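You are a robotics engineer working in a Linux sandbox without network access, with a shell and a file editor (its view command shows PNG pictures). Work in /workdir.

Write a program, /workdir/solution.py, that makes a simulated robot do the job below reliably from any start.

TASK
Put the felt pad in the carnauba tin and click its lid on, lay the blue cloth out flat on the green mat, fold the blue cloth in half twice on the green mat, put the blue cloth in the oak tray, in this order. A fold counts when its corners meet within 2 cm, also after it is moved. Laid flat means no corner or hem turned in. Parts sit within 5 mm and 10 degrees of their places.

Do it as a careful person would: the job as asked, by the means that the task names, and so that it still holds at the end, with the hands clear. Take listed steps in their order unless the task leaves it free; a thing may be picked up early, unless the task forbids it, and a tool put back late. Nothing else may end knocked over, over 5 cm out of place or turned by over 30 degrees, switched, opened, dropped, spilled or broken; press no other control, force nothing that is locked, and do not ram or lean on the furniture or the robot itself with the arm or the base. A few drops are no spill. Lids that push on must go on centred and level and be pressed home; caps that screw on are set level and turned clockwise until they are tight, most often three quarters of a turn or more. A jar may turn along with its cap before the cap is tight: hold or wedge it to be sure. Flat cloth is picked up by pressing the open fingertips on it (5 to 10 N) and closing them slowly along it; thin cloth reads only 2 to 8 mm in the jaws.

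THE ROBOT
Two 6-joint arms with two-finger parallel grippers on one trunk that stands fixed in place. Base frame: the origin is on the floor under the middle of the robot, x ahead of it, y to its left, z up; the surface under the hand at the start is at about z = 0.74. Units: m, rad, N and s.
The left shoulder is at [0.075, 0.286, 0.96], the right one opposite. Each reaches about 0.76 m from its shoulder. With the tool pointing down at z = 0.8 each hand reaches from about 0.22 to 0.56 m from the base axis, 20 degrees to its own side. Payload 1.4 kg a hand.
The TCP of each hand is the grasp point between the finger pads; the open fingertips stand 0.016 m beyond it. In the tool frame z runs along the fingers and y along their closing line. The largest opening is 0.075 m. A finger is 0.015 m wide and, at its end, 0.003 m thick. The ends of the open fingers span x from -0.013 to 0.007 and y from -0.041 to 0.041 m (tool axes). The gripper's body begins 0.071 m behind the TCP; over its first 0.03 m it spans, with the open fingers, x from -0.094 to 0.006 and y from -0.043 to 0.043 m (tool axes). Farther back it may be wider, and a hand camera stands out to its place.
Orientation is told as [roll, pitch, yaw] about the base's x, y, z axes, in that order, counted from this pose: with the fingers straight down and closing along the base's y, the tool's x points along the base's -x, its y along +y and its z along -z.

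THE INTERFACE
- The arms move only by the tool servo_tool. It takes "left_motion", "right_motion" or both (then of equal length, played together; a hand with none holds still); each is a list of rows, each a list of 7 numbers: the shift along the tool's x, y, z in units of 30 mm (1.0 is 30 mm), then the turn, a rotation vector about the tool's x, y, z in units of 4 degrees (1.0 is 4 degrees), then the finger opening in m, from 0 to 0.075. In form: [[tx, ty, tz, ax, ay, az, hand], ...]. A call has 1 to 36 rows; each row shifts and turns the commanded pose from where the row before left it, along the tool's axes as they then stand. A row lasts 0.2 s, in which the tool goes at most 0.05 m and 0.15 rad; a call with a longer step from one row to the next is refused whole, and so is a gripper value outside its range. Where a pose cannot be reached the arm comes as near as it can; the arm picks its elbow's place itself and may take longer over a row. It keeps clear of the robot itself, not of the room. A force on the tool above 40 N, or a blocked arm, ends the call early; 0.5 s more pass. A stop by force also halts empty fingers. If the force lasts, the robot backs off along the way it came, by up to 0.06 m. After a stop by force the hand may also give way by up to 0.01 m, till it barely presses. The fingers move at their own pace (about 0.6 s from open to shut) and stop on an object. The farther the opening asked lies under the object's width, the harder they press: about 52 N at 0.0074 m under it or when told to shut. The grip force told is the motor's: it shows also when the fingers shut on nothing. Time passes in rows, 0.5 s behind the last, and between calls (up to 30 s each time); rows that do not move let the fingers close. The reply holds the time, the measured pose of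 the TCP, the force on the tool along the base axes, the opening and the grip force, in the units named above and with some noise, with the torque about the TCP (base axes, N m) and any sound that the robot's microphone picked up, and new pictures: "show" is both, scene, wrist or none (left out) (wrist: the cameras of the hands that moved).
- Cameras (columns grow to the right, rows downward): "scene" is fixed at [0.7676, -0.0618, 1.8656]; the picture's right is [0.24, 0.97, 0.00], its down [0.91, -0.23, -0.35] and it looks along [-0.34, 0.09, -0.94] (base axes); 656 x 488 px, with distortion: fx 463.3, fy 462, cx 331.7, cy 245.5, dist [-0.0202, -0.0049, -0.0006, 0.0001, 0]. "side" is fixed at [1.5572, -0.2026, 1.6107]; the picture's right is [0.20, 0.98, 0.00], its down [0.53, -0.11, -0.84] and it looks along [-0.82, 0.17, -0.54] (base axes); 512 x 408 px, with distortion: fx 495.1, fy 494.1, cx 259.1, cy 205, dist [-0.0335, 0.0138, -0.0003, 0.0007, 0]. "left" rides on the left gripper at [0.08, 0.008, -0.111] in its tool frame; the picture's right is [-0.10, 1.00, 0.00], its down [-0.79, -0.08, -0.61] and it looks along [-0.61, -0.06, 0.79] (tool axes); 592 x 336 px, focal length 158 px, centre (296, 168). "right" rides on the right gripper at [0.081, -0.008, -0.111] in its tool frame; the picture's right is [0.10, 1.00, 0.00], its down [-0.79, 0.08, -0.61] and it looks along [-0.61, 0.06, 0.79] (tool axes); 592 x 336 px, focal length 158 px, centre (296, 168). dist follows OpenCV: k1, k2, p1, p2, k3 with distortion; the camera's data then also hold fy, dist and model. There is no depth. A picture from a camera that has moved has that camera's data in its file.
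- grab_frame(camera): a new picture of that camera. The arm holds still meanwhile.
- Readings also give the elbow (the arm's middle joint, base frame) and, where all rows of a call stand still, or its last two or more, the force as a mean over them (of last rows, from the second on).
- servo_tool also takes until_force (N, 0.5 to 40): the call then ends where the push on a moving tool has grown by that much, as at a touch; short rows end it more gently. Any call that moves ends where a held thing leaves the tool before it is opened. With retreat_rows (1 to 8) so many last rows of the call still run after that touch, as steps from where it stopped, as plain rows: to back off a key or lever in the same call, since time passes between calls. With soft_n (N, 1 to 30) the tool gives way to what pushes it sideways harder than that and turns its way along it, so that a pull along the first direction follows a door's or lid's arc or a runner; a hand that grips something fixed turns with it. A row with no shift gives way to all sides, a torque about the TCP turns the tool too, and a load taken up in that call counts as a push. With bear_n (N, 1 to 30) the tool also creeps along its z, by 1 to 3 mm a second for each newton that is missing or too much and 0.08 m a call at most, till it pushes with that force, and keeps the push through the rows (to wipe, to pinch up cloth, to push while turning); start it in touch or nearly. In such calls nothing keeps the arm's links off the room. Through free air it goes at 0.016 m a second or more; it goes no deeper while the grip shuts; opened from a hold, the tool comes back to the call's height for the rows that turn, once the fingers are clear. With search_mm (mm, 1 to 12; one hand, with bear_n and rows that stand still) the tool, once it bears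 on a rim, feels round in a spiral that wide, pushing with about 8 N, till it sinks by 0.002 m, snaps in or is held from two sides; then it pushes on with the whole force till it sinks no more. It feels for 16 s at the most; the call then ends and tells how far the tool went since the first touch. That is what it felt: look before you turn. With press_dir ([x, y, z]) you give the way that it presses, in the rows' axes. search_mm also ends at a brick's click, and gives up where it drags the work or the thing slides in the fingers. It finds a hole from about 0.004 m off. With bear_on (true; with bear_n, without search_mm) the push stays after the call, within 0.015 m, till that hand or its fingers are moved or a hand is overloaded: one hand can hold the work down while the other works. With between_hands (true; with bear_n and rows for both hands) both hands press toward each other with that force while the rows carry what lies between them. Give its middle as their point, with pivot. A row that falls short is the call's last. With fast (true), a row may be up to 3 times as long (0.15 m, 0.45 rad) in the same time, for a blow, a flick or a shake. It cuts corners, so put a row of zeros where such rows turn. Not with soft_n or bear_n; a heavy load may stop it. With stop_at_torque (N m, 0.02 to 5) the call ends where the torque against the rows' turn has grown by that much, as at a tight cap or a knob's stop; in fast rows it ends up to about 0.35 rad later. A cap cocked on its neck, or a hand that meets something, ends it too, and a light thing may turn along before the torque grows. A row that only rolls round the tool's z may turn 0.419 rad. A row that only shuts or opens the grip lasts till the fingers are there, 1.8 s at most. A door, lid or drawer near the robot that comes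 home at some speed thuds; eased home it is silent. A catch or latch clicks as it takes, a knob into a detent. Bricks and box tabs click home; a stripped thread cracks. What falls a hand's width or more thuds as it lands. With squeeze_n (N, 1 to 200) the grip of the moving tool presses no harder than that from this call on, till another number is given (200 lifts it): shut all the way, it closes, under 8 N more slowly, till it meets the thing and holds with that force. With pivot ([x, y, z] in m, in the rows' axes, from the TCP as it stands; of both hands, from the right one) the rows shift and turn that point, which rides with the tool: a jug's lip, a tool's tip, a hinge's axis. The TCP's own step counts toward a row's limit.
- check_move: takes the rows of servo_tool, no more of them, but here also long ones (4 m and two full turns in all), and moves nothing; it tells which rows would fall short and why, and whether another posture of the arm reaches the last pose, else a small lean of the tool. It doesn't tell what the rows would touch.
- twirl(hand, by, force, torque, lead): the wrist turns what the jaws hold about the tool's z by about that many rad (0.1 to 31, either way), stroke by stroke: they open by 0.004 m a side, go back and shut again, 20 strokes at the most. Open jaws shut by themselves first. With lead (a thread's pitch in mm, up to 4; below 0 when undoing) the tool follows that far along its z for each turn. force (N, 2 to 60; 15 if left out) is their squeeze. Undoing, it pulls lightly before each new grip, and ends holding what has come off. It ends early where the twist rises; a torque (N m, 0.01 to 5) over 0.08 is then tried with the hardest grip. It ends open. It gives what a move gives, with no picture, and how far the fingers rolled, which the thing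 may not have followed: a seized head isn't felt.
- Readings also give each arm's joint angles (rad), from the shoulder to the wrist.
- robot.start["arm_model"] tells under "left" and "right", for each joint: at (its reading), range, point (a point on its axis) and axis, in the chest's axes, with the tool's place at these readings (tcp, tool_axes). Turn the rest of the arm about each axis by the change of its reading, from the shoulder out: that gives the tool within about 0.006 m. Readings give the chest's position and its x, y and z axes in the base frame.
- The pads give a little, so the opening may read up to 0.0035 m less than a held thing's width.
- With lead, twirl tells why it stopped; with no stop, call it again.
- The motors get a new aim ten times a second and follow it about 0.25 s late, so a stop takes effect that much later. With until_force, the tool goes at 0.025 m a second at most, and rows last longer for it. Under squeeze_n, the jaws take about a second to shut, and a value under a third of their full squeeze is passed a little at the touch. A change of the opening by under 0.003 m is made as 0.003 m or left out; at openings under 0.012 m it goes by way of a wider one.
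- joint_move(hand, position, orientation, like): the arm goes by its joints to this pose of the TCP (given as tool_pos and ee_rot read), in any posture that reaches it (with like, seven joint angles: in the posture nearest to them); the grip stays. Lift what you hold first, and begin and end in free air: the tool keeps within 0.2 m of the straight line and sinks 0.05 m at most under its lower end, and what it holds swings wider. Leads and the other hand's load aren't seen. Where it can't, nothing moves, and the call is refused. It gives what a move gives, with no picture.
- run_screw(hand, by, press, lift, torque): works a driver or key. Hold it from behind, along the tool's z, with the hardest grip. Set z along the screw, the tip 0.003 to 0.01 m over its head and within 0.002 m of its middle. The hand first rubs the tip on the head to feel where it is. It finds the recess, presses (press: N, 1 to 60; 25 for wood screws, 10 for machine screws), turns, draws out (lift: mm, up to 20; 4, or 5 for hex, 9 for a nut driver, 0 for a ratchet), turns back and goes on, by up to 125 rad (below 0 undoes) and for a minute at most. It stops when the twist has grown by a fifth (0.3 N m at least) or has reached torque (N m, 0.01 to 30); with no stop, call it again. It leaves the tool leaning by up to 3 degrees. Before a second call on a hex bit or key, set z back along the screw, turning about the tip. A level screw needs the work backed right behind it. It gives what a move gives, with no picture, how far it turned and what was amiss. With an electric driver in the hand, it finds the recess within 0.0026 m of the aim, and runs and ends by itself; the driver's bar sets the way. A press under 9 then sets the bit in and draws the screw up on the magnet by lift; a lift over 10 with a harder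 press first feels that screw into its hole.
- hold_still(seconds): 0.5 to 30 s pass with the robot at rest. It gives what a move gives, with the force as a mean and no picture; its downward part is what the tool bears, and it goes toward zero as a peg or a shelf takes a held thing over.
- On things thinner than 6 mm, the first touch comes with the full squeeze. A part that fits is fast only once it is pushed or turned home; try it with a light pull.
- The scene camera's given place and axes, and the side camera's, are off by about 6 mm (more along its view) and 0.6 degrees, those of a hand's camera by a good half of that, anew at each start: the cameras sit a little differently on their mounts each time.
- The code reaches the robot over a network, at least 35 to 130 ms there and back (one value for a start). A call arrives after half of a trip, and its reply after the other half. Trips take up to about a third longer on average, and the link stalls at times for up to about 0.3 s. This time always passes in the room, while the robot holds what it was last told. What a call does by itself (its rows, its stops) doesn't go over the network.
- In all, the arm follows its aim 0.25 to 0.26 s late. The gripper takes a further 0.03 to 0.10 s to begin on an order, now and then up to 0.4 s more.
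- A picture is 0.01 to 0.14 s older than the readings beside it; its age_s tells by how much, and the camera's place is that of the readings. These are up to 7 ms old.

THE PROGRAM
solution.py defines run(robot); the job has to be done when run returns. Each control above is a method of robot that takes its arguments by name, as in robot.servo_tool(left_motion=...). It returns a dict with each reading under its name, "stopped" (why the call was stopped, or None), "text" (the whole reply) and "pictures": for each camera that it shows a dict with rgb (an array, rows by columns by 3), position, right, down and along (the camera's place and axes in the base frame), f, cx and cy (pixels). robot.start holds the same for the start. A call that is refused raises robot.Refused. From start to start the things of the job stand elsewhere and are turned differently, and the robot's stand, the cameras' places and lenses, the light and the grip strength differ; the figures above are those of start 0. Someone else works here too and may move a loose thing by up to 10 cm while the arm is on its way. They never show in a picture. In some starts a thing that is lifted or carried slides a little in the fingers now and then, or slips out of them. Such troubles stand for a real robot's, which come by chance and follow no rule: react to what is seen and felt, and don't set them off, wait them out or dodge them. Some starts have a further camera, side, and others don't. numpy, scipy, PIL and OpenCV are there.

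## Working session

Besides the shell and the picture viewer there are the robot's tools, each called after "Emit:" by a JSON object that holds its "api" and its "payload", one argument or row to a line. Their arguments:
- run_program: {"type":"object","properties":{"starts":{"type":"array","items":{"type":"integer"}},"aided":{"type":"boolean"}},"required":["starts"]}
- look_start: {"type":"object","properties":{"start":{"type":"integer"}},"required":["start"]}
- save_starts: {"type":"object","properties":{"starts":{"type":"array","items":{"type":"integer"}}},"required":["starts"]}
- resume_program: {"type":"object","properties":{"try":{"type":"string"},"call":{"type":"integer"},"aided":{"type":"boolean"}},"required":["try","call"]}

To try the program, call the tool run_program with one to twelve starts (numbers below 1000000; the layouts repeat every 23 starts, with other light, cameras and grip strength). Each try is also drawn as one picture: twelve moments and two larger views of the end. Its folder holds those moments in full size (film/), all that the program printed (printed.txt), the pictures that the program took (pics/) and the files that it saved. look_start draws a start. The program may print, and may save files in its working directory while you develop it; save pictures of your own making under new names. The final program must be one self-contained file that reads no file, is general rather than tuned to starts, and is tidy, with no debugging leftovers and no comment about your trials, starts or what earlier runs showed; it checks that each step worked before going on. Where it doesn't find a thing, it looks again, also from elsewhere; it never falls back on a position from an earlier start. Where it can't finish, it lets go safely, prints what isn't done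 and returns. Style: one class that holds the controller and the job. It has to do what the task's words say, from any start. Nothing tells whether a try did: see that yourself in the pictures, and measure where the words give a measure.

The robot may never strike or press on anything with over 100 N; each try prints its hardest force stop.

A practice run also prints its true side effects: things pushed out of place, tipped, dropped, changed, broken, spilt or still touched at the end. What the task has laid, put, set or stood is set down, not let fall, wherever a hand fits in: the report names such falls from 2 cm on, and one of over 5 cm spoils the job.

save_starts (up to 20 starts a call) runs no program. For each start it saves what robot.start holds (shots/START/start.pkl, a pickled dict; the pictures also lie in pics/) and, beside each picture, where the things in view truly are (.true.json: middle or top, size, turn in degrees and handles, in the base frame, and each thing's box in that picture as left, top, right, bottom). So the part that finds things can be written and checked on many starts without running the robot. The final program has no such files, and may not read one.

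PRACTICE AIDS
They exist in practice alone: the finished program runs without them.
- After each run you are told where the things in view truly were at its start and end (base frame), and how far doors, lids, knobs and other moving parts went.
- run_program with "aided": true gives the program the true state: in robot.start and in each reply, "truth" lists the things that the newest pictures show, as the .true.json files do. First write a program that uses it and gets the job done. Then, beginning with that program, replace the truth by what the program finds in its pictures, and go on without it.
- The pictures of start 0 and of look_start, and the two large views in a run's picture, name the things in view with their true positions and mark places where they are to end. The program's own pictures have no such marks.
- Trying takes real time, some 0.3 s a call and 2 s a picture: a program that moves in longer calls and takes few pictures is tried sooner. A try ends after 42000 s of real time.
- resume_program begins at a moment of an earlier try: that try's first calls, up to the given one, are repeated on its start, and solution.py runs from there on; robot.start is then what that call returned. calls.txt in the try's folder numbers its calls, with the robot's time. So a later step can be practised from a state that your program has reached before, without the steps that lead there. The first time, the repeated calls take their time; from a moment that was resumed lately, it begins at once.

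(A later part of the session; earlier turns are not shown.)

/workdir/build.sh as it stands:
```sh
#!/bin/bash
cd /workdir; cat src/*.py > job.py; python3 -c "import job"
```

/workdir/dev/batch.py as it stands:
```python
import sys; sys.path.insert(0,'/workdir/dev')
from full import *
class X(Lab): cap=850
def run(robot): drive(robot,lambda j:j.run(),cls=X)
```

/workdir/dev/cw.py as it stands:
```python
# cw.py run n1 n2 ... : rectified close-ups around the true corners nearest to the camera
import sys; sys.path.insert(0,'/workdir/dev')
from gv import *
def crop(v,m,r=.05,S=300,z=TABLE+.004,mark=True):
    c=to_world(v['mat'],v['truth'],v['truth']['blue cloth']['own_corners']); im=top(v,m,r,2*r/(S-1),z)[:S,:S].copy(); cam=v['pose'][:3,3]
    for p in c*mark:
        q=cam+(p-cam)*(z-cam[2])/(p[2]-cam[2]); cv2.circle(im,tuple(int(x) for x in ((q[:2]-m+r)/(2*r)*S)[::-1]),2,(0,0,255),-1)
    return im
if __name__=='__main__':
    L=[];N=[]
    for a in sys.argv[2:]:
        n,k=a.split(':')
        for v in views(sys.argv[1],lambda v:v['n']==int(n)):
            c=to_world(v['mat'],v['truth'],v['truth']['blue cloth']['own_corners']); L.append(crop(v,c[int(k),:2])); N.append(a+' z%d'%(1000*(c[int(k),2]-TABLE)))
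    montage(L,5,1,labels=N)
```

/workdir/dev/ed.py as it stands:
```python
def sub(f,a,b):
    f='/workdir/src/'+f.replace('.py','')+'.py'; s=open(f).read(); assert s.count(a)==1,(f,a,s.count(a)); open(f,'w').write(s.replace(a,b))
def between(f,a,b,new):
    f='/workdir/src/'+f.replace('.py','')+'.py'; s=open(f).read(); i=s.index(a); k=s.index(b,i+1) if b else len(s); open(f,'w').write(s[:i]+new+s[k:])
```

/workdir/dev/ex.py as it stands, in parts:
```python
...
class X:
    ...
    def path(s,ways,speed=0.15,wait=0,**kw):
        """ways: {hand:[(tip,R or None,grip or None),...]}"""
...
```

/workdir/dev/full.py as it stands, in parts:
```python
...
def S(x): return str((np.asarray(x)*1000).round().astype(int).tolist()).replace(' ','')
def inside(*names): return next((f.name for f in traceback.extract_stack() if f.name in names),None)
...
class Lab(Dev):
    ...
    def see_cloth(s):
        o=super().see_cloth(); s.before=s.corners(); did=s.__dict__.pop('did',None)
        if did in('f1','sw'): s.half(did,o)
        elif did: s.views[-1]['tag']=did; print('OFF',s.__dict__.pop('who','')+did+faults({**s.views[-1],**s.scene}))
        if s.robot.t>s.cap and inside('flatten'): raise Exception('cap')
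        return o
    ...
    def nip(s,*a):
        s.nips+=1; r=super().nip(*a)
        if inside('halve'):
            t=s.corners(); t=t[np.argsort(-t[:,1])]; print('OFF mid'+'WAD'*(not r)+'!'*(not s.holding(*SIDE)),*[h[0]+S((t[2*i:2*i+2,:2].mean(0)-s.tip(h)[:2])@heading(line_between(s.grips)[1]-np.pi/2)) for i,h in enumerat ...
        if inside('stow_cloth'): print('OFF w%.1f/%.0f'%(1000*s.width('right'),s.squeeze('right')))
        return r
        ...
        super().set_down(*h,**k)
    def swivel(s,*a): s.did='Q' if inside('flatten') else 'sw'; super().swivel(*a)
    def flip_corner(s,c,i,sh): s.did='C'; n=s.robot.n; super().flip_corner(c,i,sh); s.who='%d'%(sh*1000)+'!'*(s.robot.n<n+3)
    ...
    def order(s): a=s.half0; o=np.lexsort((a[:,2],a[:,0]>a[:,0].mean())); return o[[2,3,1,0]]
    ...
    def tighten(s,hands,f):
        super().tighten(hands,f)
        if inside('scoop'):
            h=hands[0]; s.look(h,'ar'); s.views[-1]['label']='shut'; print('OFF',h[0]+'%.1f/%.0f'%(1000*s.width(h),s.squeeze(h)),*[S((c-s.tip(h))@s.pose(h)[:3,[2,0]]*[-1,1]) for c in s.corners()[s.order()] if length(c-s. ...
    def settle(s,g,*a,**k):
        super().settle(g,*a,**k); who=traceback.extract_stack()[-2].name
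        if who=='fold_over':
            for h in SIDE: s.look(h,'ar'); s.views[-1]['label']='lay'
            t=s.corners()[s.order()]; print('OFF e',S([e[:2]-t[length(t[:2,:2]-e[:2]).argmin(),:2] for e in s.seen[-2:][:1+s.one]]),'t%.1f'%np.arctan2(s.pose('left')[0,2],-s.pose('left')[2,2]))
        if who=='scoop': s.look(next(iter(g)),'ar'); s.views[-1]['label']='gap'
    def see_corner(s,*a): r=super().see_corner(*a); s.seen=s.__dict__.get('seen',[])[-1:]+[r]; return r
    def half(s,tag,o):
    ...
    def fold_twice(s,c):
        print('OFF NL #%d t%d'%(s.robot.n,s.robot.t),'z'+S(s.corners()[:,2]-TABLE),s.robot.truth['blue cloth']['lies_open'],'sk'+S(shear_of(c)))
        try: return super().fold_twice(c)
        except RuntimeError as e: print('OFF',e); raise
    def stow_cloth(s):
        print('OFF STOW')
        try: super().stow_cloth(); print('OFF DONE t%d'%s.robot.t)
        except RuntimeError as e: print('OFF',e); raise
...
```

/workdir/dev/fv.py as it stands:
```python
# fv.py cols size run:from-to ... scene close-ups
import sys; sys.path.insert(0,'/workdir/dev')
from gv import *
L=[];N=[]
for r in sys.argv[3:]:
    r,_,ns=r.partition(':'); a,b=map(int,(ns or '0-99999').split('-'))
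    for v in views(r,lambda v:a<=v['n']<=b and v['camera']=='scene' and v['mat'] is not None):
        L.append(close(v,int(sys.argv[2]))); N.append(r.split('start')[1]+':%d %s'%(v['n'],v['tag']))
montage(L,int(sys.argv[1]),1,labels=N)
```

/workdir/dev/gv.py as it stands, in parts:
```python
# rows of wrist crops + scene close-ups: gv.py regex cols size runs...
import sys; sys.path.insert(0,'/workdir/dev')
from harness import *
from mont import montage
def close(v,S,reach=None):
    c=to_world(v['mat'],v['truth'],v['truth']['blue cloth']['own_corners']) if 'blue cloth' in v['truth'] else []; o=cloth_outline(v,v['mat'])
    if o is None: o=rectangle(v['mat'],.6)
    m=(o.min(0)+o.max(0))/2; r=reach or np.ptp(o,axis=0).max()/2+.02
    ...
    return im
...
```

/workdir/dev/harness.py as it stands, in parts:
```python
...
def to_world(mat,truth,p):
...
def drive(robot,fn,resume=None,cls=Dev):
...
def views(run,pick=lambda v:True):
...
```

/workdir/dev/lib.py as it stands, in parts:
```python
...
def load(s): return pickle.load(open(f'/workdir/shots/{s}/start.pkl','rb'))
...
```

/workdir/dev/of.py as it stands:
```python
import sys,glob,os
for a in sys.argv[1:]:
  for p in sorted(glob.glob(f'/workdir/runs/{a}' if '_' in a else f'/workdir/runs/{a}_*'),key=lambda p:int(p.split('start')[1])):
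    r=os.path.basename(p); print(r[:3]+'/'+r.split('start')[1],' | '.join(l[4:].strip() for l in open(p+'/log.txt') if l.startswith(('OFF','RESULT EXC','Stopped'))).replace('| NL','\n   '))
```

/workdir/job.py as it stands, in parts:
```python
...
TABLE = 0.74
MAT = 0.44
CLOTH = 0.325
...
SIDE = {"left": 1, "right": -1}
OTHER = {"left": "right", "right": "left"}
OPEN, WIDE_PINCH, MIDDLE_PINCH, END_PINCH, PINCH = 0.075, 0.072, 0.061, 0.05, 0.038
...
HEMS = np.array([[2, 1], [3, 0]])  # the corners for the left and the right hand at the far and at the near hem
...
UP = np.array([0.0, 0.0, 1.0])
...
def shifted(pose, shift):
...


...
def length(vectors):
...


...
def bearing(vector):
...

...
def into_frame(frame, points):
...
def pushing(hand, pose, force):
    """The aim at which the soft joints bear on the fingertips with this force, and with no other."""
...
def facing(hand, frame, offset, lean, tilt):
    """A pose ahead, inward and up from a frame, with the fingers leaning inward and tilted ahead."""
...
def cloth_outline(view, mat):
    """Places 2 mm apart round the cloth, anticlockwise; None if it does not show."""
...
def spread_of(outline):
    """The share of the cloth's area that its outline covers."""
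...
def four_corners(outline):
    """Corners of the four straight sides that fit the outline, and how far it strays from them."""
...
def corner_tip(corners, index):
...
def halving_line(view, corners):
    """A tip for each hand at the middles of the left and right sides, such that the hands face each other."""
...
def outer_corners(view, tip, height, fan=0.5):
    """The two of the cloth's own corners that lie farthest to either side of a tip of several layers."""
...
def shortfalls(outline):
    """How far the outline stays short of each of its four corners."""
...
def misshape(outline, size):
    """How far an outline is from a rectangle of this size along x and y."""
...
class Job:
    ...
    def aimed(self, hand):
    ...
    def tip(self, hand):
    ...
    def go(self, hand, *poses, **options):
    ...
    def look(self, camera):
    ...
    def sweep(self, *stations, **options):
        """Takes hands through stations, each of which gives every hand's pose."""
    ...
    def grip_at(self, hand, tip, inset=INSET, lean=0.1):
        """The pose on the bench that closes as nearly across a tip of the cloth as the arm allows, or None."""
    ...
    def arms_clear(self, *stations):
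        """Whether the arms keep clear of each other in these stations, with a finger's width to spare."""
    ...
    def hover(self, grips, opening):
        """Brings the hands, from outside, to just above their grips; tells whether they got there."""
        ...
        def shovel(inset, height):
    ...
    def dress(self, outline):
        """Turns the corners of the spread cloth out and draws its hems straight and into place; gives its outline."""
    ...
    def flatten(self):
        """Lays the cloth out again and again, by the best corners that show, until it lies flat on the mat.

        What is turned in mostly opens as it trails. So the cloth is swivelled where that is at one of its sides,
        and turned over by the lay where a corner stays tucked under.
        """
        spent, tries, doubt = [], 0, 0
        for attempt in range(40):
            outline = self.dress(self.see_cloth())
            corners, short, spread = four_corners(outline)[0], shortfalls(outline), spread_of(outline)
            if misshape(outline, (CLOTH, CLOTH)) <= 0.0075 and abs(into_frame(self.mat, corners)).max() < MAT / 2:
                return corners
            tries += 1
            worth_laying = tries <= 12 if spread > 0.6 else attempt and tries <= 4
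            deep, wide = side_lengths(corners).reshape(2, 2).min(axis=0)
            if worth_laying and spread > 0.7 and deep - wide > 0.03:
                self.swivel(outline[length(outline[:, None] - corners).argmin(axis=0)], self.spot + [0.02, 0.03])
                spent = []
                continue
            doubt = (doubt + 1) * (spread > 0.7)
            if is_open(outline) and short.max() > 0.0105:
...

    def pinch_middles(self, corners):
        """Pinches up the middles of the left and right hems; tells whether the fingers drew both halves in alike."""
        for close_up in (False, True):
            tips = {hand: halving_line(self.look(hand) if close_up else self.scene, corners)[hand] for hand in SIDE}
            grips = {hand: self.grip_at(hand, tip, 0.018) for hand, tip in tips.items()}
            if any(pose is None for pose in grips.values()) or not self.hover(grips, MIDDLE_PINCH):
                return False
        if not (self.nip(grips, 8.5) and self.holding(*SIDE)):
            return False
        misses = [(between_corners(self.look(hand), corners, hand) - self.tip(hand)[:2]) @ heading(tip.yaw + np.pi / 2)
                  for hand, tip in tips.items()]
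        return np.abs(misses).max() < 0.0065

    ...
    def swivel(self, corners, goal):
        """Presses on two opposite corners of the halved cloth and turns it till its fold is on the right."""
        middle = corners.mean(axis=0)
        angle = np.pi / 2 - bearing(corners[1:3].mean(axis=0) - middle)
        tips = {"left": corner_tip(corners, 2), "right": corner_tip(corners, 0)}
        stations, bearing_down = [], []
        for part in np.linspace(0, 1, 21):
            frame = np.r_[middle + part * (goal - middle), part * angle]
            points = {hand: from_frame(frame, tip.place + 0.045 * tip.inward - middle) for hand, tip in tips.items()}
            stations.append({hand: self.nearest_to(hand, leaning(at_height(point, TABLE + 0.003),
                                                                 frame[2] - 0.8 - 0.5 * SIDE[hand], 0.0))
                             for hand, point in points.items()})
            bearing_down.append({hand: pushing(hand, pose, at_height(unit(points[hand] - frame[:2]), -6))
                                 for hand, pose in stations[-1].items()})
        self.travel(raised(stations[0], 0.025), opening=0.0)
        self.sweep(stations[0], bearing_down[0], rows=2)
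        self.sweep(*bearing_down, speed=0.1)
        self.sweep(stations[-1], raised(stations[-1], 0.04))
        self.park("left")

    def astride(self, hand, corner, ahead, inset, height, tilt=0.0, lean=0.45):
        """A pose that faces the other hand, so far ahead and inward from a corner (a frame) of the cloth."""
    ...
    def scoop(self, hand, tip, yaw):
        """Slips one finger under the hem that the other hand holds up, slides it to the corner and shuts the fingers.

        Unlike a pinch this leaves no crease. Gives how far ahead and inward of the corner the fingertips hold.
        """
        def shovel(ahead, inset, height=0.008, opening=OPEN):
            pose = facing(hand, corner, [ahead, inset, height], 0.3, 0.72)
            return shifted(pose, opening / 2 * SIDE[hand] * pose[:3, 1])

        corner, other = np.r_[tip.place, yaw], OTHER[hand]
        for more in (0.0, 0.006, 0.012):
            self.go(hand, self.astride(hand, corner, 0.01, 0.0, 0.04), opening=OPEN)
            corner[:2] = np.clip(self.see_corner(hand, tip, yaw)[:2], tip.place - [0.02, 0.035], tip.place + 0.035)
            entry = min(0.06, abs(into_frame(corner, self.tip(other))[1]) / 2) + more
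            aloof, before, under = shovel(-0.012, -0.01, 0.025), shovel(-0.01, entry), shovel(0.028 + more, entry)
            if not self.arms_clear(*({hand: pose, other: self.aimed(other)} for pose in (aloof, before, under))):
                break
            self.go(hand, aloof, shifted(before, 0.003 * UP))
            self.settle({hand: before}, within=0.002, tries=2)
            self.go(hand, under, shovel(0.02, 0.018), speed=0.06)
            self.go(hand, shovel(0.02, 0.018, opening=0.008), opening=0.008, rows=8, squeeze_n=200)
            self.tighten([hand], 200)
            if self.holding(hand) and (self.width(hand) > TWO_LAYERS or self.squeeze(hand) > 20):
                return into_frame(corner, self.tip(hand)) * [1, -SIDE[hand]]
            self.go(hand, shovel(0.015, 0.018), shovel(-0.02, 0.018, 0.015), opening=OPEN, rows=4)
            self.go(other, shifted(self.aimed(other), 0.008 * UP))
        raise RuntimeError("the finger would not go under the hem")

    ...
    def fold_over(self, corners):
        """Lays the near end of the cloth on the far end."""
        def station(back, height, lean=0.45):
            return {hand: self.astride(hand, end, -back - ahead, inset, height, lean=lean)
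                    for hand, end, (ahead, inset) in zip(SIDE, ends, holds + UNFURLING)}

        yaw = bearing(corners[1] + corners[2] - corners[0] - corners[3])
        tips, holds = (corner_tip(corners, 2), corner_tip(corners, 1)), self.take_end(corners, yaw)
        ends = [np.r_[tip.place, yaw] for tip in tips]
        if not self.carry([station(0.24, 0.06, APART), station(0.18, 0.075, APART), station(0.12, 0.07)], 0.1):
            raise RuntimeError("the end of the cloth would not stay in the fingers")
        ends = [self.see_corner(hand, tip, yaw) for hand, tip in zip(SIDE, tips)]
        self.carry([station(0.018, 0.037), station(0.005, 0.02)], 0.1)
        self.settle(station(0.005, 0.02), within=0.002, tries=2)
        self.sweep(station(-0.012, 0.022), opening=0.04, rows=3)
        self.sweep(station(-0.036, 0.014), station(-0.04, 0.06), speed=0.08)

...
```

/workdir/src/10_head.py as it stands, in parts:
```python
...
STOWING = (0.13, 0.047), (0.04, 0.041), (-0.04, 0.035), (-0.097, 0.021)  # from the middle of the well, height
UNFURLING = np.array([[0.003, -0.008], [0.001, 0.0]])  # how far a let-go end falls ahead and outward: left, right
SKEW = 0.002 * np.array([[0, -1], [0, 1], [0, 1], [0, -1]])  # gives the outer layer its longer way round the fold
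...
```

```bash
cd /workdir/dev && cat > e.py <<'E'
from ed import *
sub('10_head','UNFURLING = np.array([[0.003, -0.008], [0.001, 0.0]])','UNFURLING = np.array([[0.0055, -0.012], [0.002, 0.0]])')
between('70_cloth','        def shovel(ahead, inset, height=0.008','            self.tighten([hand], 200)','''        def shovel(ahead, inset, height=0.004, opening=OPEN):
            pose = facing(hand, corner, [ahead, inset, touching + height], 0.3, 0.72)
            return shifted(pose, opening / 2 * SIDE[hand] * pose[:3, 1])

        corner, other, touching = np.r_[tip.place, yaw], OTHER[hand], 0.006
        for more in (0.0, 0.006, 0.012):
            self.go(hand, self.astride(hand, corner, 0.01, 0.0, 0.04), opening=OPEN)
            corner[:2] = np.clip(self.see_corner(hand, tip, yaw)[:2], tip.place - [0.02, 0.035], tip.place + 0.035)
            entry = min(0.06, abs(into_frame(corner, self.tip(other))[1]) / 2) + more
            way_in = shovel(-0.012, -0.01, 0.02), shovel(-0.01, entry), shovel(0.028 + more, entry)
            if not self.arms_clear(*({hand: pose, other: self.aimed(other)} for pose in way_in)):
                break
            self.go(hand, *way_in[:2], pushing(hand, shovel(-0.01, entry, 0.0), -4 * UP))
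            touching += self.tip(hand)[2] - shovel(-0.01, entry, 0.0)[2, 3]
            self.go(hand, shovel(-0.01, entry, 0.006))
            self.settle({hand: shovel(-0.01, entry)}, within=0.002, tries=2)
            self.go(hand, shovel(0.028 + more, entry), shovel(0.02, 0.018), speed=0.06)
            self.go(hand, shovel(0.02, 0.018, 0.003, 0.008), opening=0.008, rows=8, squeeze_n=200)
''')
between('70_cloth','    def swivel(','        stations, bearing_down','''    def swivel(self, corners, goal, way=1):
        """Presses on two opposite corners of the cloth and gives it a quarter turn, to the left (1) or right (-1)."""
        middle = corners.mean(axis=0)
        angle = way * np.pi / 2 - bearing(corners[1:3].mean(axis=0) - middle)
        tips = {hand: corner_tip(corners, index) for hand, index in zip(SIDE, (2, 0) if way > 0 else (3, 1))}
''')
sub('70_cloth','frame[2] - 0.8 - 0.5 * SIDE[hand]','frame[2] - 0.8 * way - 0.5 * SIDE[hand]')
between('70_cloth','    def pinch_middles(','        if not (self.nip(grips, 8.5)','''    def hover_at_middles(self, tips):
        grips = {hand: self.grip_at(hand, tip, 0.018) for hand, tip in tips.items()}
        return all(pose is not None for pose in grips.values()) and self.hover(grips, MIDDLE_PINCH)

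    def curled_side(self, corners):
        """The side (1, -1 or 0) on which a near corner curls most: it would end on top of the fold or be tucked under."""
        self.hover_at_middles(halving_line(self.scene, corners))
        blunt = {0: 0.0135}
        for hand, index in zip(SIDE, HEMS[1]):
            ends = outer_corners(self.look(hand), corner_tip(corners, index), TABLE + 0.003)
            blunt[SIDE[hand]] = length(ends[0] - ends[1])
        return max(blunt, key=blunt.get)

    def pinch_middles(self, corners):
        """Pinches up the middles of the left and right hems; tells whether the fingers drew both halves in alike."""
        for close_up in (False, True):
            tips = {hand: halving_line(self.look(hand) if close_up else self.scene, corners)[hand] for hand in SIDE}
            if not self.hover_at_middles(tips):
                return False
''')
sub('70_cloth','self.nip(grips, 8.5)','self.nip(self.grips, 8.5)')
between('70_cloth','        spent, tries, doubt = [], 0, 0','            tries += 1','''        spent, tries, doubt, turned_at = [], 0, 0, None
        for attempt in range(40):
            outline = self.dress(self.see_cloth())
            corners, short, spread = four_corners(outline)[0], shortfalls(outline), spread_of(outline)
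            if misshape(outline, (CLOTH, CLOTH)) <= 0.0075 and abs(into_frame(self.mat, corners)).max() < MAT / 2:
                side = turned_at != attempt - 1 and attempt < 25 and self.curled_side(corners)
                if not side:
                    return corners
                self.swivel(corners, self.spot + [0.02, 0.03], -side)
                spent, turned_at = [], attempt
                continue
''')
E
python e.py && cd .. && ./build.sh && python - <<'E'
s=open('/workdir/dev/full.py').read()
s=s.replace("s.did='Q' if inside('flatten') else 'sw';","s.did='Q'+''.join(map(str,a[2:])) if inside('flatten') else 'sw';")
s=s.replace("        if who=='scoop': s.look(next(iter(g)),'ar'); s.views[-1]['label']='gap'","        if who=='scoop': h=next(iter(g)); s.look(h,'ar'); s.views[-1]['label']='gap'; print('OFF h'+S(g[h][2,3]-.77))")
open('/workdir/dev/full.py','w').write(s)
E
cat > solution.py <<'E'
import sys; sys.path.insert(0,'/workdir/dev')
from full import *
def exp(j):
    o=j.see_cloth(); c=four_corners(o)[0]; print('OFF',j.curled_side(c)); j.swivel(c,j.spot+[.02,.03],-1); j.did='Q'
    j.fold_twice(j.flatten())
def run(robot): drive(robot,exp,resume=('201_start7',196),cls=Lab)
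E
sed -n 195,199p runs/201_start7/calls.txt
```

```text
195 339.6 s servo_tool
196 339.6 s grab_frame
197 345.6 s servo_tool
198 346.4 s servo_tool
199 347.4 s servo_tool
```

Emit:
{"api": "resume_program", "payload": {
  "try": "201_start7",
  "call": 196,
  "aided": true
}}

```text
start 7: the program ran to its end; ended at 449 s after 63 calls; force stops 0; side effects: none; picture: runs/202_start7/film.png
truly, at the start (base frame, m): felt pad middle [0.443, -0.473, 0.757], turned 91.0 degrees; carnauba tin lid middle [0.576, -0.406, 0.765], turned 1.0 degrees; blue cloth middle [0.496, 0.241, 0.758], its own corners [[0.444, 0.27, 0.741], [0.416, 0.173, 0.75], [0.589, 0.243, 0.743], [0.544, 0.37, 0.741]], 26% lying open; green mat top [0.47, -0.08, 0.74], turned -90.0 degrees; oak tray top [0.421, -0.454, 0.748], turned 91.0 degrees; oak tray middle [0.463, -0.453, 0.756], turned 91.0 degrees; carnauba wax tin middle [0.578, -0.501, 0.769], turned 91.0 degrees
truly, at the end (base frame, m): felt pad middle [0.551, -0.506, 0.777], turned 90.0 degrees; carnauba tin lid middle [0.551, -0.505, 0.787], turned -9.0 degrees; blue cloth middle [0.439, -0.045, 0.743], its own corners [[0.295, -0.202, 0.741], [0.315, 0.121, 0.741], [0.578, 0.107, 0.741], [0.552, -0.213, 0.741]], 81% lying open; green mat top [0.47, -0.08, 0.74], turned -90.0 degrees; oak tray top [0.392, -0.457, 0.748], turned 91.0 degrees; oak tray middle [0.434, -0.456, 0.756], turned 91.0 degrees; carnauba wax tin middle [0.551, -0.505, 0.769], turned 88.0 degrees
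EXC RuntimeError('the first fold is crooked') real 162 cpu 2
```

```bash
cd /workdir; python dev/of.py 202 | sed 's/ | / /g'; cut -c1-150 runs/202_start7/log.txt | sed -n '1,12p;52,64p'; python dev/fv.py 6 250 202_start7
```

```text
202/7 0 Q12 NP5 FP4 
    #235 t414 z[1,1,1,1] 0.97 sk-2 mid! l-1 r-20 f1 #259 [] m52 the first fold is crooked LT EXC RuntimeError('the first fold is crooked')
#198 t346+6.1 hover l[0.44  0.105 0.795] F[0 0 1] w60.5 g0 r[ 0.441 -0.181  0.792] F[1 0 1] w60.8 g0 
#199 t347+0.9 sweep l[0.441 0.105 0.763] F[ 1 -1 -1] w60.5 g0 r[ 0.442 -0.183  0.761] F[-1 -1  2] w60.8 g0 
#200 t348+1.0 settle l[0.438 0.106 0.757] F[0 1 1] w60.5 g0 r[ 0.441 -0.182  0.758] F[ 1 -1  0] w60.8 g0 
OFF 0
#203 t353+5.3 swivel l[0.312 0.092 0.772] F[-1  0  0] w0.0 g40 r[ 0.571 -0.165  0.772] F[3 0 1] w0.0 g46 
#204 t354+1.4 sweep l[0.308 0.097 0.742] F[0 0 5] w0.0 g40 r[ 0.57  -0.168  0.746] F[1 2 9] w0.0 g46 
#205 t359+4.9 sweep l[0.582 0.132 0.741] F[-1  2  4] w0.0 g41 r[ 0.334 -0.156  0.743] F[ 2 -1  5] w0.0 g46 
#206 t360+0.9 sweep l[0.59  0.125 0.772] F[-3  0 -1] w0.0 g40 r[ 0.33  -0.148  0.78 ] F[0 0 0] w0.0 g46 
#207 t366+5.5 park l[0.183 0.553 0.979] F[0 0 1] w74.9 g0 
#208 t370+4.0 park r[ 0.18  -0.55   0.977] F[-1  1 -1] w74.9 g0 
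OFF Q12
#211 t375+5.5 pull_hem l[0.315 0.104 0.77 ] F[0 0 1] w0.0 g43 r[ 0.337 -0.155  0.768] F[1 0 1] w0.0 g45 
#255 t442+0.9 sweep l[0.444 0.108 0.757] F[ 1  0 -1] w2.7 g13 r[ 0.441 -0.179  0.758] F[-2  0  1] w7.4 g0 
OFF mid! l-1 r-20
#256 t442+1.0 sweep l[0.443 0.109 0.757] F[ 1 -1  0] w23.8 g0 r[ 0.442 -0.179  0.759] F[-1  0  0] w23.4 g0 
#257 t444+1.2 sweep l[0.443 0.111 0.805] F[0 0 0] w23.8 g0 r[ 0.442 -0.181  0.806] F[2 0 0] w23.4 g0 
#258 t449+5.6 park l[0.18  0.549 0.977] F[ 0  0 -1] w74.9 g0 r[ 0.182 -0.55   0.978] F[0 0 0] w74.9 g0 
OFF f1 #259 [] m52
OFF the first fold is crooked
Traceback (most recent call last):
  File "/workdir/dev/harness.py", line 50, in drive
    try: msg=fn(j)
             ~~^^^
  File "solution.py", line 5, in exp
    j.fold_twice(j.flatten())
```

```bash
cd /workdir && grep -A8 "^#249" runs/202_start7/log.txt | cut -c1-150; cat > solution.py <<'E'
import sys; sys.path.insert(0,'/workdir/dev')
from full import *
def exp(j):
    j.fold_twice(j.flatten()); j.stow_cloth()
def run(robot): drive(robot,exp,resume=('201_start7',196),cls=Lab)
E
```

```text
#249 t436+1.1 sweep l[0.443 0.11  0.756] F[0 0 0] w2.7 g14 r[ 0.44  -0.179  0.756] F[-2 -1  0] w8.2 g22 stopped in row 2 (right hand): the held thing 
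#250 t437+1.3 aim_here l[0.443 0.11  0.756] F[ 0  0 -1] w2.7 g14 
#251 t438+1.4 aim_here r[ 0.441 -0.18   0.756] F[0 0 0] w9.0 g16 
#252 t439+0.6 sweep l[0.443 0.108 0.756] F[ 0  0 -1] w2.7 g14 r[ 0.441 -0.179  0.757] F[-2 -1  1] w7.4 g0 stopped in row 1 (right hand): the held thin
#253 t440+0.8 aim_here l[0.443 0.108 0.756] F[ 1 -1  0] w2.7 g14 
#254 t441+0.8 aim_here r[ 0.441 -0.179  0.757] F[0 0 0] w7.4 g0 
#255 t442+0.9 sweep l[0.444 0.108 0.757] F[ 1  0 -1] w2.7 g13 r[ 0.441 -0.179  0.758] F[-2  0  1] w7.4 g0 
OFF mid! l-1 r-20
#256 t442+1.0 sweep l[0.443 0.109 0.757] F[ 1 -1  0] w23.8 g0 r[ 0.442 -0.179  0.759] F[-1  0  0] w23.4 g0 
```

Emit:
{"api": "resume_program", "payload": {
  "try": "201_start7",
  "call": 196,
  "aided": true
}}

```text
start 7: the program ran to its end; ended at 549 s after 127 calls; force stops 0; side effects: none; picture: runs/203_start7/film.png
truly, at the start (base frame, m): felt pad middle [0.443, -0.473, 0.757], turned 91.0 degrees; carnauba tin lid middle [0.576, -0.406, 0.765], turned 1.0 degrees; blue cloth middle [0.496, 0.241, 0.758], its own corners [[0.444, 0.27, 0.741], [0.416, 0.173, 0.75], [0.589, 0.243, 0.743], [0.544, 0.37, 0.741]], 26% lying open; green mat top [0.47, -0.08, 0.74], turned -90.0 degrees; oak tray top [0.421, -0.454, 0.748], turned 91.0 degrees; oak tray middle [0.463, -0.453, 0.756], turned 91.0 degrees; carnauba wax tin middle [0.578, -0.501, 0.769], turned 91.0 degrees
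truly, at the end (base frame, m): carnauba tin lid middle [0.551, -0.505, 0.787], turned -9.0 degrees; blue cloth middle [0.565, -0.01, 0.744], its own corners [[0.627, 0.07, 0.742], [0.622, 0.068, 0.741], [0.629, 0.081, 0.75], [0.637, 0.082, 0.748]], 28% lying open; green mat top [0.47, -0.08, 0.74], turned -90.0 degrees; oak tray top [0.392, -0.457, 0.748], turned 91.0 degrees; oak tray middle [0.434, -0.456, 0.756], turned 91.0 degrees; carnauba wax tin middle [0.551, -0.505, 0.769], turned 88.0 degrees
EXC RuntimeError('the corners of the cloth do not meet') real 380 cpu 3
```

```bash
cd /workdir; python dev/of.py 203 | sed 's/ | / /g'; grep -E "scoop|settle" runs/203_start7/log.txt | cut -c1-100 | sed -n '5,22p'
```

```text
203/7 FP5 NP3 FP5 NP3 
    #241 t418 z[4,1,1,1] 0.98 sk7 mid l1 r0 f1 #263 [[-2,3,0],[2,-6,2]] m3 sw #270  m5 s [[4,3,2],[4,1,0]] h3 l2.7/14 [28,19] [20,17] h5 r2.7/8 e [[-1,4]] t0.1 #323 saw 5 n88 s[12,-3] =21/22 [[5,1,1],[17,12,7],[9,12,9]] the corners of the cloth do not meet LT EXC RuntimeError('the corners of the cloth do not meet')
#243 t421+1.0 settle l[0.44  0.102 0.759] F[-2  1  0] w60.8 g0 r[ 0.439 -0.183  0.757] F[-3 -1  2] w
#244 t422+1.0 settle l[0.44  0.102 0.758] F[0 0 0] w60.8 g0 
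#248 t424+1.0 settle l[0.435 0.104 0.755] F[ 0 -1  0] w60.8 g0 r[ 0.441 -0.183  0.758] F[1 0 0] w60.
#249 t425+1.0 settle l[0.435 0.104 0.755] F[-1  2 -1] w60.8 g0 
#273 t487+1.0 settle l[0.316 0.091 0.782] F[1 1 1] w74.9 g0 r[ 0.311 -0.053  0.782] F[0 0 1] w74.9 g
#277 t490+1.0 settle r[ 0.325 -0.051  0.756] F[0 0 1] w49.9 g0 
#283 t498+0.8 scoop l[0.317 0.092 0.782] F[-1  1  0] w74.9 g0 
#286 t501+2.7 scoop l[0.316 0.028 0.769] F[-3  2  9] w74.5 g0 
#287 t501+0.8 scoop l[0.319 0.027 0.773] F[-1  0  1] w74.9 g0 
#288 t502+1.0 settle l[0.322 0.018 0.777] F[0 0 0] w74.9 g0 
#289 t503+1.0 settle l[0.32  0.019 0.774] F[1 0 1] w74.9 g0 
#291 t506+2.3 scoop l[0.352 0.06  0.773] F[-1  1  1] w74.9 g0 
#292 t508+2.2 scoop l[0.33  0.06  0.753] F[0 0 0] w7.8 g0 
#299 t517+0.8 scoop r[ 0.308 -0.069  0.78 ] F[-1 -1  0] w74.5 g0 
#302 t519+2.6 scoop r[0.329 0.005 0.771] F[-2 -2  7] w74.5 g0 
#303 t520+1.0 scoop r[0.331 0.009 0.774] F[0 1 0] w74.5 g0 
#304 t521+1.0 settle r[0.334 0.011 0.776] F[-1 -1  1] w74.5 g0 
#306 t523+1.9 scoop r[ 0.359 -0.016  0.771] F[-1  2  1] w74.5 g0 
```

```bash
cd /workdir && cat > dev/t7.py <<'E'
import sys,glob; sys.path.insert(0,'/workdir/dev')
from cw import *
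from full import S
R=[]
for p in sorted(sum((glob.glob(f'/workdir/runs/{a}_*') for a in sys.argv[1:]),[])):
  r=os.path.basename(p); V=pickle.load(open(p+'/views.pkl','rb')); G=lambda x:next(views(r,lambda v:v['name']==x['name']))
  T=lambda v:to_world(v['mat'],v['truth'],v['truth']['blue cloth']['own_corners'])
  for k,v in enumerate(V):
    if v['tag']=='sw':
        a=T(v); o=np.lexsort((a[:,2],a[:,0]>a[:,0].mean()))[[2,3,1,0]]; sw=v
    if v['tag']=='f2' and V[k-1].get('label')=='lay':
        c=four_corners(cloth_outline(G(sw),sw['mat']))[0]; yaw=bearing(c[1]+c[2]-c[0]-c[3])
        t0=T(V[k-1])[o]; t1=T(v)[o]; F=np.r_[t0[:2,:2].mean(0),yaw]; I=lambda p:np.c_[into_frame(F,p),p[:,2]-TABLE]
        H=V[k-1]['hands']; tips=np.array([H[h][:3,3] for h in SIDE])
        if length(t1[:,None]-t1).max()<.07: print(r[1:3]+'/'+r[9:],'tips',S(I(tips)),'held',S(I(t0[2:])),'end',S(I(t1[2:])[:,:2]),'bot',S(I(t1[:2]).mean(0)[:2]))
E
python dev/t7.py 196 198 201 203
```

```text
96/0 tips [[-29,-20,20],[-24,-135,19]] held [[-35,-21,54],[-31,3,38]] end [[40,-43],[26,-17]] bot [0,0]
96/0 tips [[-29,-21,21],[-22,-128,19]] held [[-30,5,43],[-40,5,34]] end [[17,5],[-4,15]] bot [1,1]
96/10 tips [[-32,-32,23],[-36,-122,20]] held [[-42,-4,26],[-30,-6,9]] end [[34,-11],[6,-7]] bot [11,1]
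96/10 tips [[-23,-28,23],[-29,-136,16]] held [[-17,8,22],[-22,-1,43]] end [[36,-13],[49,-24]] bot [26,-8]
96/14 tips [[-29,-26,19],[-30,-136,19]] held [[-29,5,33],[-39,3,29]] end [[31,-16],[28,-14]] bot [6,-2]
96/14 tips [[-28,-24,22],[-24,-132,19]] held [[-31,1,38],[-31,2,35]] end [[29,-12],[22,-8]] bot [8,0]
96/17 tips [[-32,-27,23],[-32,-136,21]] held [[-34,-1,42],[-48,-8,35]] end [[14,-6],[5,-7]] bot [0,0]
96/19 tips [[-23,-26,18],[-34,-129,21]] held [[-22,6,37],[-33,-14,54]] end [[15,0],[36,-21]] bot [3,-1]
96/19 tips [[-26,-25,26],[-20,-125,21]] held [[-26,1,42],[-23,5,33]] end [[33,-21],[23,-17]] bot [4,-1]
96/2 tips [[-35,-26,24],[-32,-135,19]] held [[-33,7,31],[-34,10,28]] end [[12,-3],[8,-3]] bot [0,1]
96/22 tips [[-32,-33,22],[-30,-129,22]] held [[-30,-17,29],[-39,-9,29]] end [[11,-21],[5,-14]] bot [4,0]
96/3 tips [[-27,-26,26],[-21,-126,22]] held [[-32,-3,48],[-35,4,29]] end [[31,-12],[13,-2]] bot [3,2]
96/8 tips [[-26,-28,19],[-27,-127,18]] held [[-28,-7,34],[-36,-6,28]] end [[24,-15],[17,-14]] bot [0,1]
96/9 tips [[-26,-31,21],[-35,-126,20]] held [[-17,-4,29],[-30,-5,33]] end [[7,-4],[6,-3]] bot [-1,2]
98/1 tips [[-43,-22,20],[-30,-125,20]] held [[-48,4,39],[-51,10,30]] end [[7,2],[-4,8]] bot [6,-3]
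98/1 tips [[-40,-23,25],[-23,-117,23]] held [[-43,4,48],[-45,4,43]] end [[18,2],[15,-9]] bot [6,-1]
98/11 tips [[-40,-13,21],[-34,-109,20]] held [[-40,22,45],[-39,15,10]] end [[10,24],[-17,13]] bot [0,1]
98/13 tips [[-43,-27,22],[-28,-122,24]] held [[-35,-2,39],[-58,-6,27]] end [[3,5],[-13,5]] bot [0,1]
98/14 tips [[-38,-17,19],[-39,-115,19]] held [[-27,3,40],[-43,13,24]] end [[16,-19],[-2,-14]] bot [5,-15]
98/16 tips [[-34,-25,26],[-25,-125,22]] held [[-43,-4,45],[-48,-6,24]] end [[35,-19],[10,-15]] bot [13,-2]
98/19 tips [[-45,-27,19],[-43,-127,21]] held [[-44,-3,41],[-51,-3,27]] end [[-5,9],[-25,20]] bot [-6,9]
98/3 tips [[-38,-22,20],[-41,-133,16]] held [[-38,4,23],[-56,-6,25]] end [[0,-2],[-5,6]] bot [-1,3]
98/6 tips [[-44,-22,19],[-40,-128,17]] held [[-44,6,45],[-39,5,35]] end [[0,2],[-11,2]] bot [2,-1]
98/8 tips [[-43,-8,20],[-37,-118,21]] held [[-45,14,38],[-53,18,33]] end [[-3,13],[-14,18]] bot [0,1]
01/12 tips [[-35,-26,22],[-27,-121,18]] held [[-28,-2,36],[-28,3,29]] end [[19,-16],[18,-14]] bot [2,-1]
01/15 tips [[-22,-23,27],[-22,-125,25]] held [[-18,0,37],[-31,-1,34]] end [[16,-9],[10,-12]] bot [1,1]
01/17 tips [[-30,-20,22],[-20,-127,18]] held [[-33,0,45],[-34,2,37]] end [[16,-2],[8,-1]] bot [1,1]
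01/18 tips [[-37,-21,19],[-32,-120,17]] held [[-41,0,40],[-40,9,26]] end [[18,-13],[-1,2]] bot [2,-2]
01/18 tips [[-32,-25,24],[-31,-124,20]] held [[-25,8,39],[-32,-8,15]] end [[8,2],[-7,-12]] bot [3,2]
01/2 tips [[-12,-4,30],[-3,-103,24]] held [[-13,13,38],[-15,18,40]] end [[32,3],[29,2]] bot [0,0]
01/20 tips [[-31,-28,22],[-27,-129,22]] held [[-33,5,32],[-36,-2,32]] end [[24,-7],[16,-11]] bot [8,-2]
01/21 tips [[-35,-25,26],[-24,-127,23]] held [[-38,-3,44],[-38,-1,38]] end [[11,-4],[6,-4]] bot [0,0]
01/22 tips [[-30,-23,23],[-22,-121,22]] held [[-31,0,32],[-47,-6,26]] end [[17,-8],[11,-2]] bot [11,-1]
01/4 tips [[-28,-23,22],[-12,-126,20]] held [[-34,-6,44],[-34,8,29]] end [[25,-4],[17,8]] bot [3,2]
01/5 tips [[-33,-27,21],[-34,-131,21]] held [[-40,2,25],[-41,3,28]] end [[11,-6],[12,-11]] bot [10,-3]
01/7 tips [[-32,-15,22],[-19,-121,22]] held [[-38,8,39],[-36,9,34]] end [[13,10],[6,13]] bot [2,2]
01/9 tips [[-31,-22,18],[-26,-128,18]] held [[-33,5,36],[-29,10,26]] end [[21,-2],[14,4]] bot [12,-2]
03/7 tips [[-32,-15,27],[-17,-118,24]] held [[-36,13,41],[-34,6,38]] end [[11,21],[3,19]] bot [-1,7]
```

```bash
cd /workdir && cat dev/rel.py; for r in 197 199; do python dev/of.py $r | sed 's/ | / /g' | cut -c1-900; done; grep -n "settle" runs/203_start7/log.txt | tail -3 | cut -c1-140; tail -12 runs/203_start7/calls.txt
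```

```text
from full import *
class Rel(Lab):
    def log(s,tag):
        s.look('left','rel'); s.views[-1]['label']=tag; s.look('right','rel'); t=s.corners()[s.order()]
        print('OFF',tag,S(s.tip('left')-t[0]),S(t[2:]-t[0]))
    def fold_over(self, corners):
        self.half0=self.before; self.one=False
        self.yaw = yaw = bearing(corners[1] + corners[2] - corners[0] - corners[3])
        tips, self.hl = (corner_tip(corners, 2), corner_tip(corners, 1)), self.take_end(corners, yaw)
        self.ends = [np.r_[tip.place, yaw] for tip in tips]; station=self.station
        self.carry([station(0.24, 0.06, APART), station(0.18, 0.075, APART), station(0.12, 0.07)], 0.1)
        self.ends = [self.see_corner(hand, tip, yaw) for hand, tip in zip(SIDE, tips)]
        print('OFF MOMENT #%d'%self.robot.n,S(self.hl))
        self.finish()
    def station(self,back, height, lean=0.45,tilt=0,wider=.004):
        return {hand: self.astride(hand, end, -back - ahead, inset - wider, height, tilt, lean=lean)
                    for hand, end, (ahead, inset) in zip(SIDE, self.ends, self.hl)}
    def finish(s):
        station=s.station
        s.carry([station(0.018, 0.037), station(0.005, 0.02)], 0.1)
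        s.settle(station(0.005, 0.02), within=0.002, tries=2); s.log('lay')
        s.sweep(station(-0.012, 0.022), opening=0.04, rows=3); s.log('open')
        s.sweep(station(-0.024, 0.018), speed=0.08); s.log('mid')
        s.sweep(station(-0.036, 0.014), speed=0.08); s.log('fwd')
        s.sweep(station(-0.04, 0.06), speed=0.08); s.log('up')
    def check_square(s): pass
197/14 NL #223 t379 z[8,1,5,1] 0.96 mid l1 r0 f1 #246 [[0,8,1],[3,8,1]] m7 sw #253  m6 l3.0/8 [31,25] [18,24] r2.6/7 MOMENT #299 [[26,20],[25,20]] lay [-36,-24,19] [[-33,8,34],[-65,-13,21]] open [-13,-18,23] [[10,3,11],[-14,19,2]] mid [-5,-18,18] [[11,2,7],[-13,18,2]] fwd [5,-19,17] [[13,1,7],[-8,18,0]] up [10,-20,56] [[12,1,7],[-8,17,0]] #318 saw 35 n91 s[13,7] =26/27 [[-9,3,1],[12,1,7],[-7,17,0]]
199/14 li 26 li 25 MOMENT 331 0 [[-9,4,1],[12,3,8],[-9,18,0]] w75.1/0 pinch [[-9,3,1],[11,2,5],[-15,12,0]] w3.3/13 219 [[-9,4,1],[11,1,4],[-13,12,2]] w3.3/12 130 [[-8,2,1],[12,3,3],[-15,8,1]] w3.3/13 40 [[-9,1,1],[10,-2,5],[-16,5,0]] w3.3/13 -40 [[-10,-1,1],[8,-6,5],[-21,-2,9]] w3.3/13 -97 [[-10,1,2],[8,-5,4],[-15,4,1]] w3.3/13 #363 saw 20 n86 s[-3,9] =24/25 [[-10,0,2],[8,-4,5],[-15,2,1]]
95:#304 t521+1.0 settle r[0.334 0.011 0.776] F[-1 -1  1] w74.5 g0 
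105:#316 t539+1.0 settle l[0.589 0.057 0.761] F[ 2 -6  1] w2.7 g14 r[ 0.596 -0.044  0.761] F[-2  5  0] w2.7 g8 
106:#317 t540+1.0 settle l[0.589 0.058 0.767] F[-1 -7  1] w2.7 g14 r[ 0.598 -0.046  0.764] F[ 2  9 -1] w2.7 g9 
312 534.6 s servo_tool
313 534.6 s grab_frame
314 534.8 s grab_frame
315 537.8 s servo_tool
316 538.8 s servo_tool
317 539.8 s servo_tool
318 539.9 s grab_frame
319 540.0 s grab_frame
320 541.2 s servo_tool
321 542.9 s servo_tool
322 548.7 s servo_tool
323 548.8 s grab_frame
```

```bash
cd /workdir/dev && cat > e.py <<'E'
from ed import *
sub('10_head','[[0.0055, -0.012], [0.002, 0.0]]','[[0.007, -0.01], [0.004, 0.003]]')
sub('70_cloth','''        self.sweep(station(-0.012, 0.022), opening=0.04, rows=3)
        self.sweep(station(-0.036, 0.014), station(-0.04, 0.06), speed=0.08)''','''        self.sweep(station(-0.012, 0.024), opening=0.04, rows=3)
        self.sweep(station(-0.042, 0.023), station(-0.046, 0.06), speed=0.08)''')
sub('70_cloth','0.0), -4 * UP))','0.0), -3 * UP))')
sub('70_cloth','OTHER[hand], 0.006\n','OTHER[hand], 0.007\n')
E
python e.py && cd .. && ./build.sh && python - <<'E'
s=open('/workdir/dev/full.py').read()
s=s.replace("    def see_corner(s,*a)","""    def sweep(s,*a,**k):
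        r=super().sweep(*a,**k)
        if k.get('opening')==.04 and traceback.extract_stack()[-2].name=='fold_over':
            s.look('left','ar'); s.views[-1]['label']='lay'; t=s.corners()[s.order()]; print('OFF o'+S(t[2:]-t[0]))
        return r
    def see_corner(s,*a)""")
open('/workdir/dev/full.py','w').write(s)
E
sed -i 's/cap=850/cap=950/' dev/batch.py; cp dev/batch.py solution.py; python -c "
import solution
print([(n,n%23) for n in (230,231,233,236,238,240,241,243,244,246,249,235)])"
```

```text
[(230, 0), (231, 1), (233, 3), (236, 6), (238, 8), (240, 10), (241, 11), (243, 13), (244, 14), (246, 16), (249, 19), (235, 5)]
```

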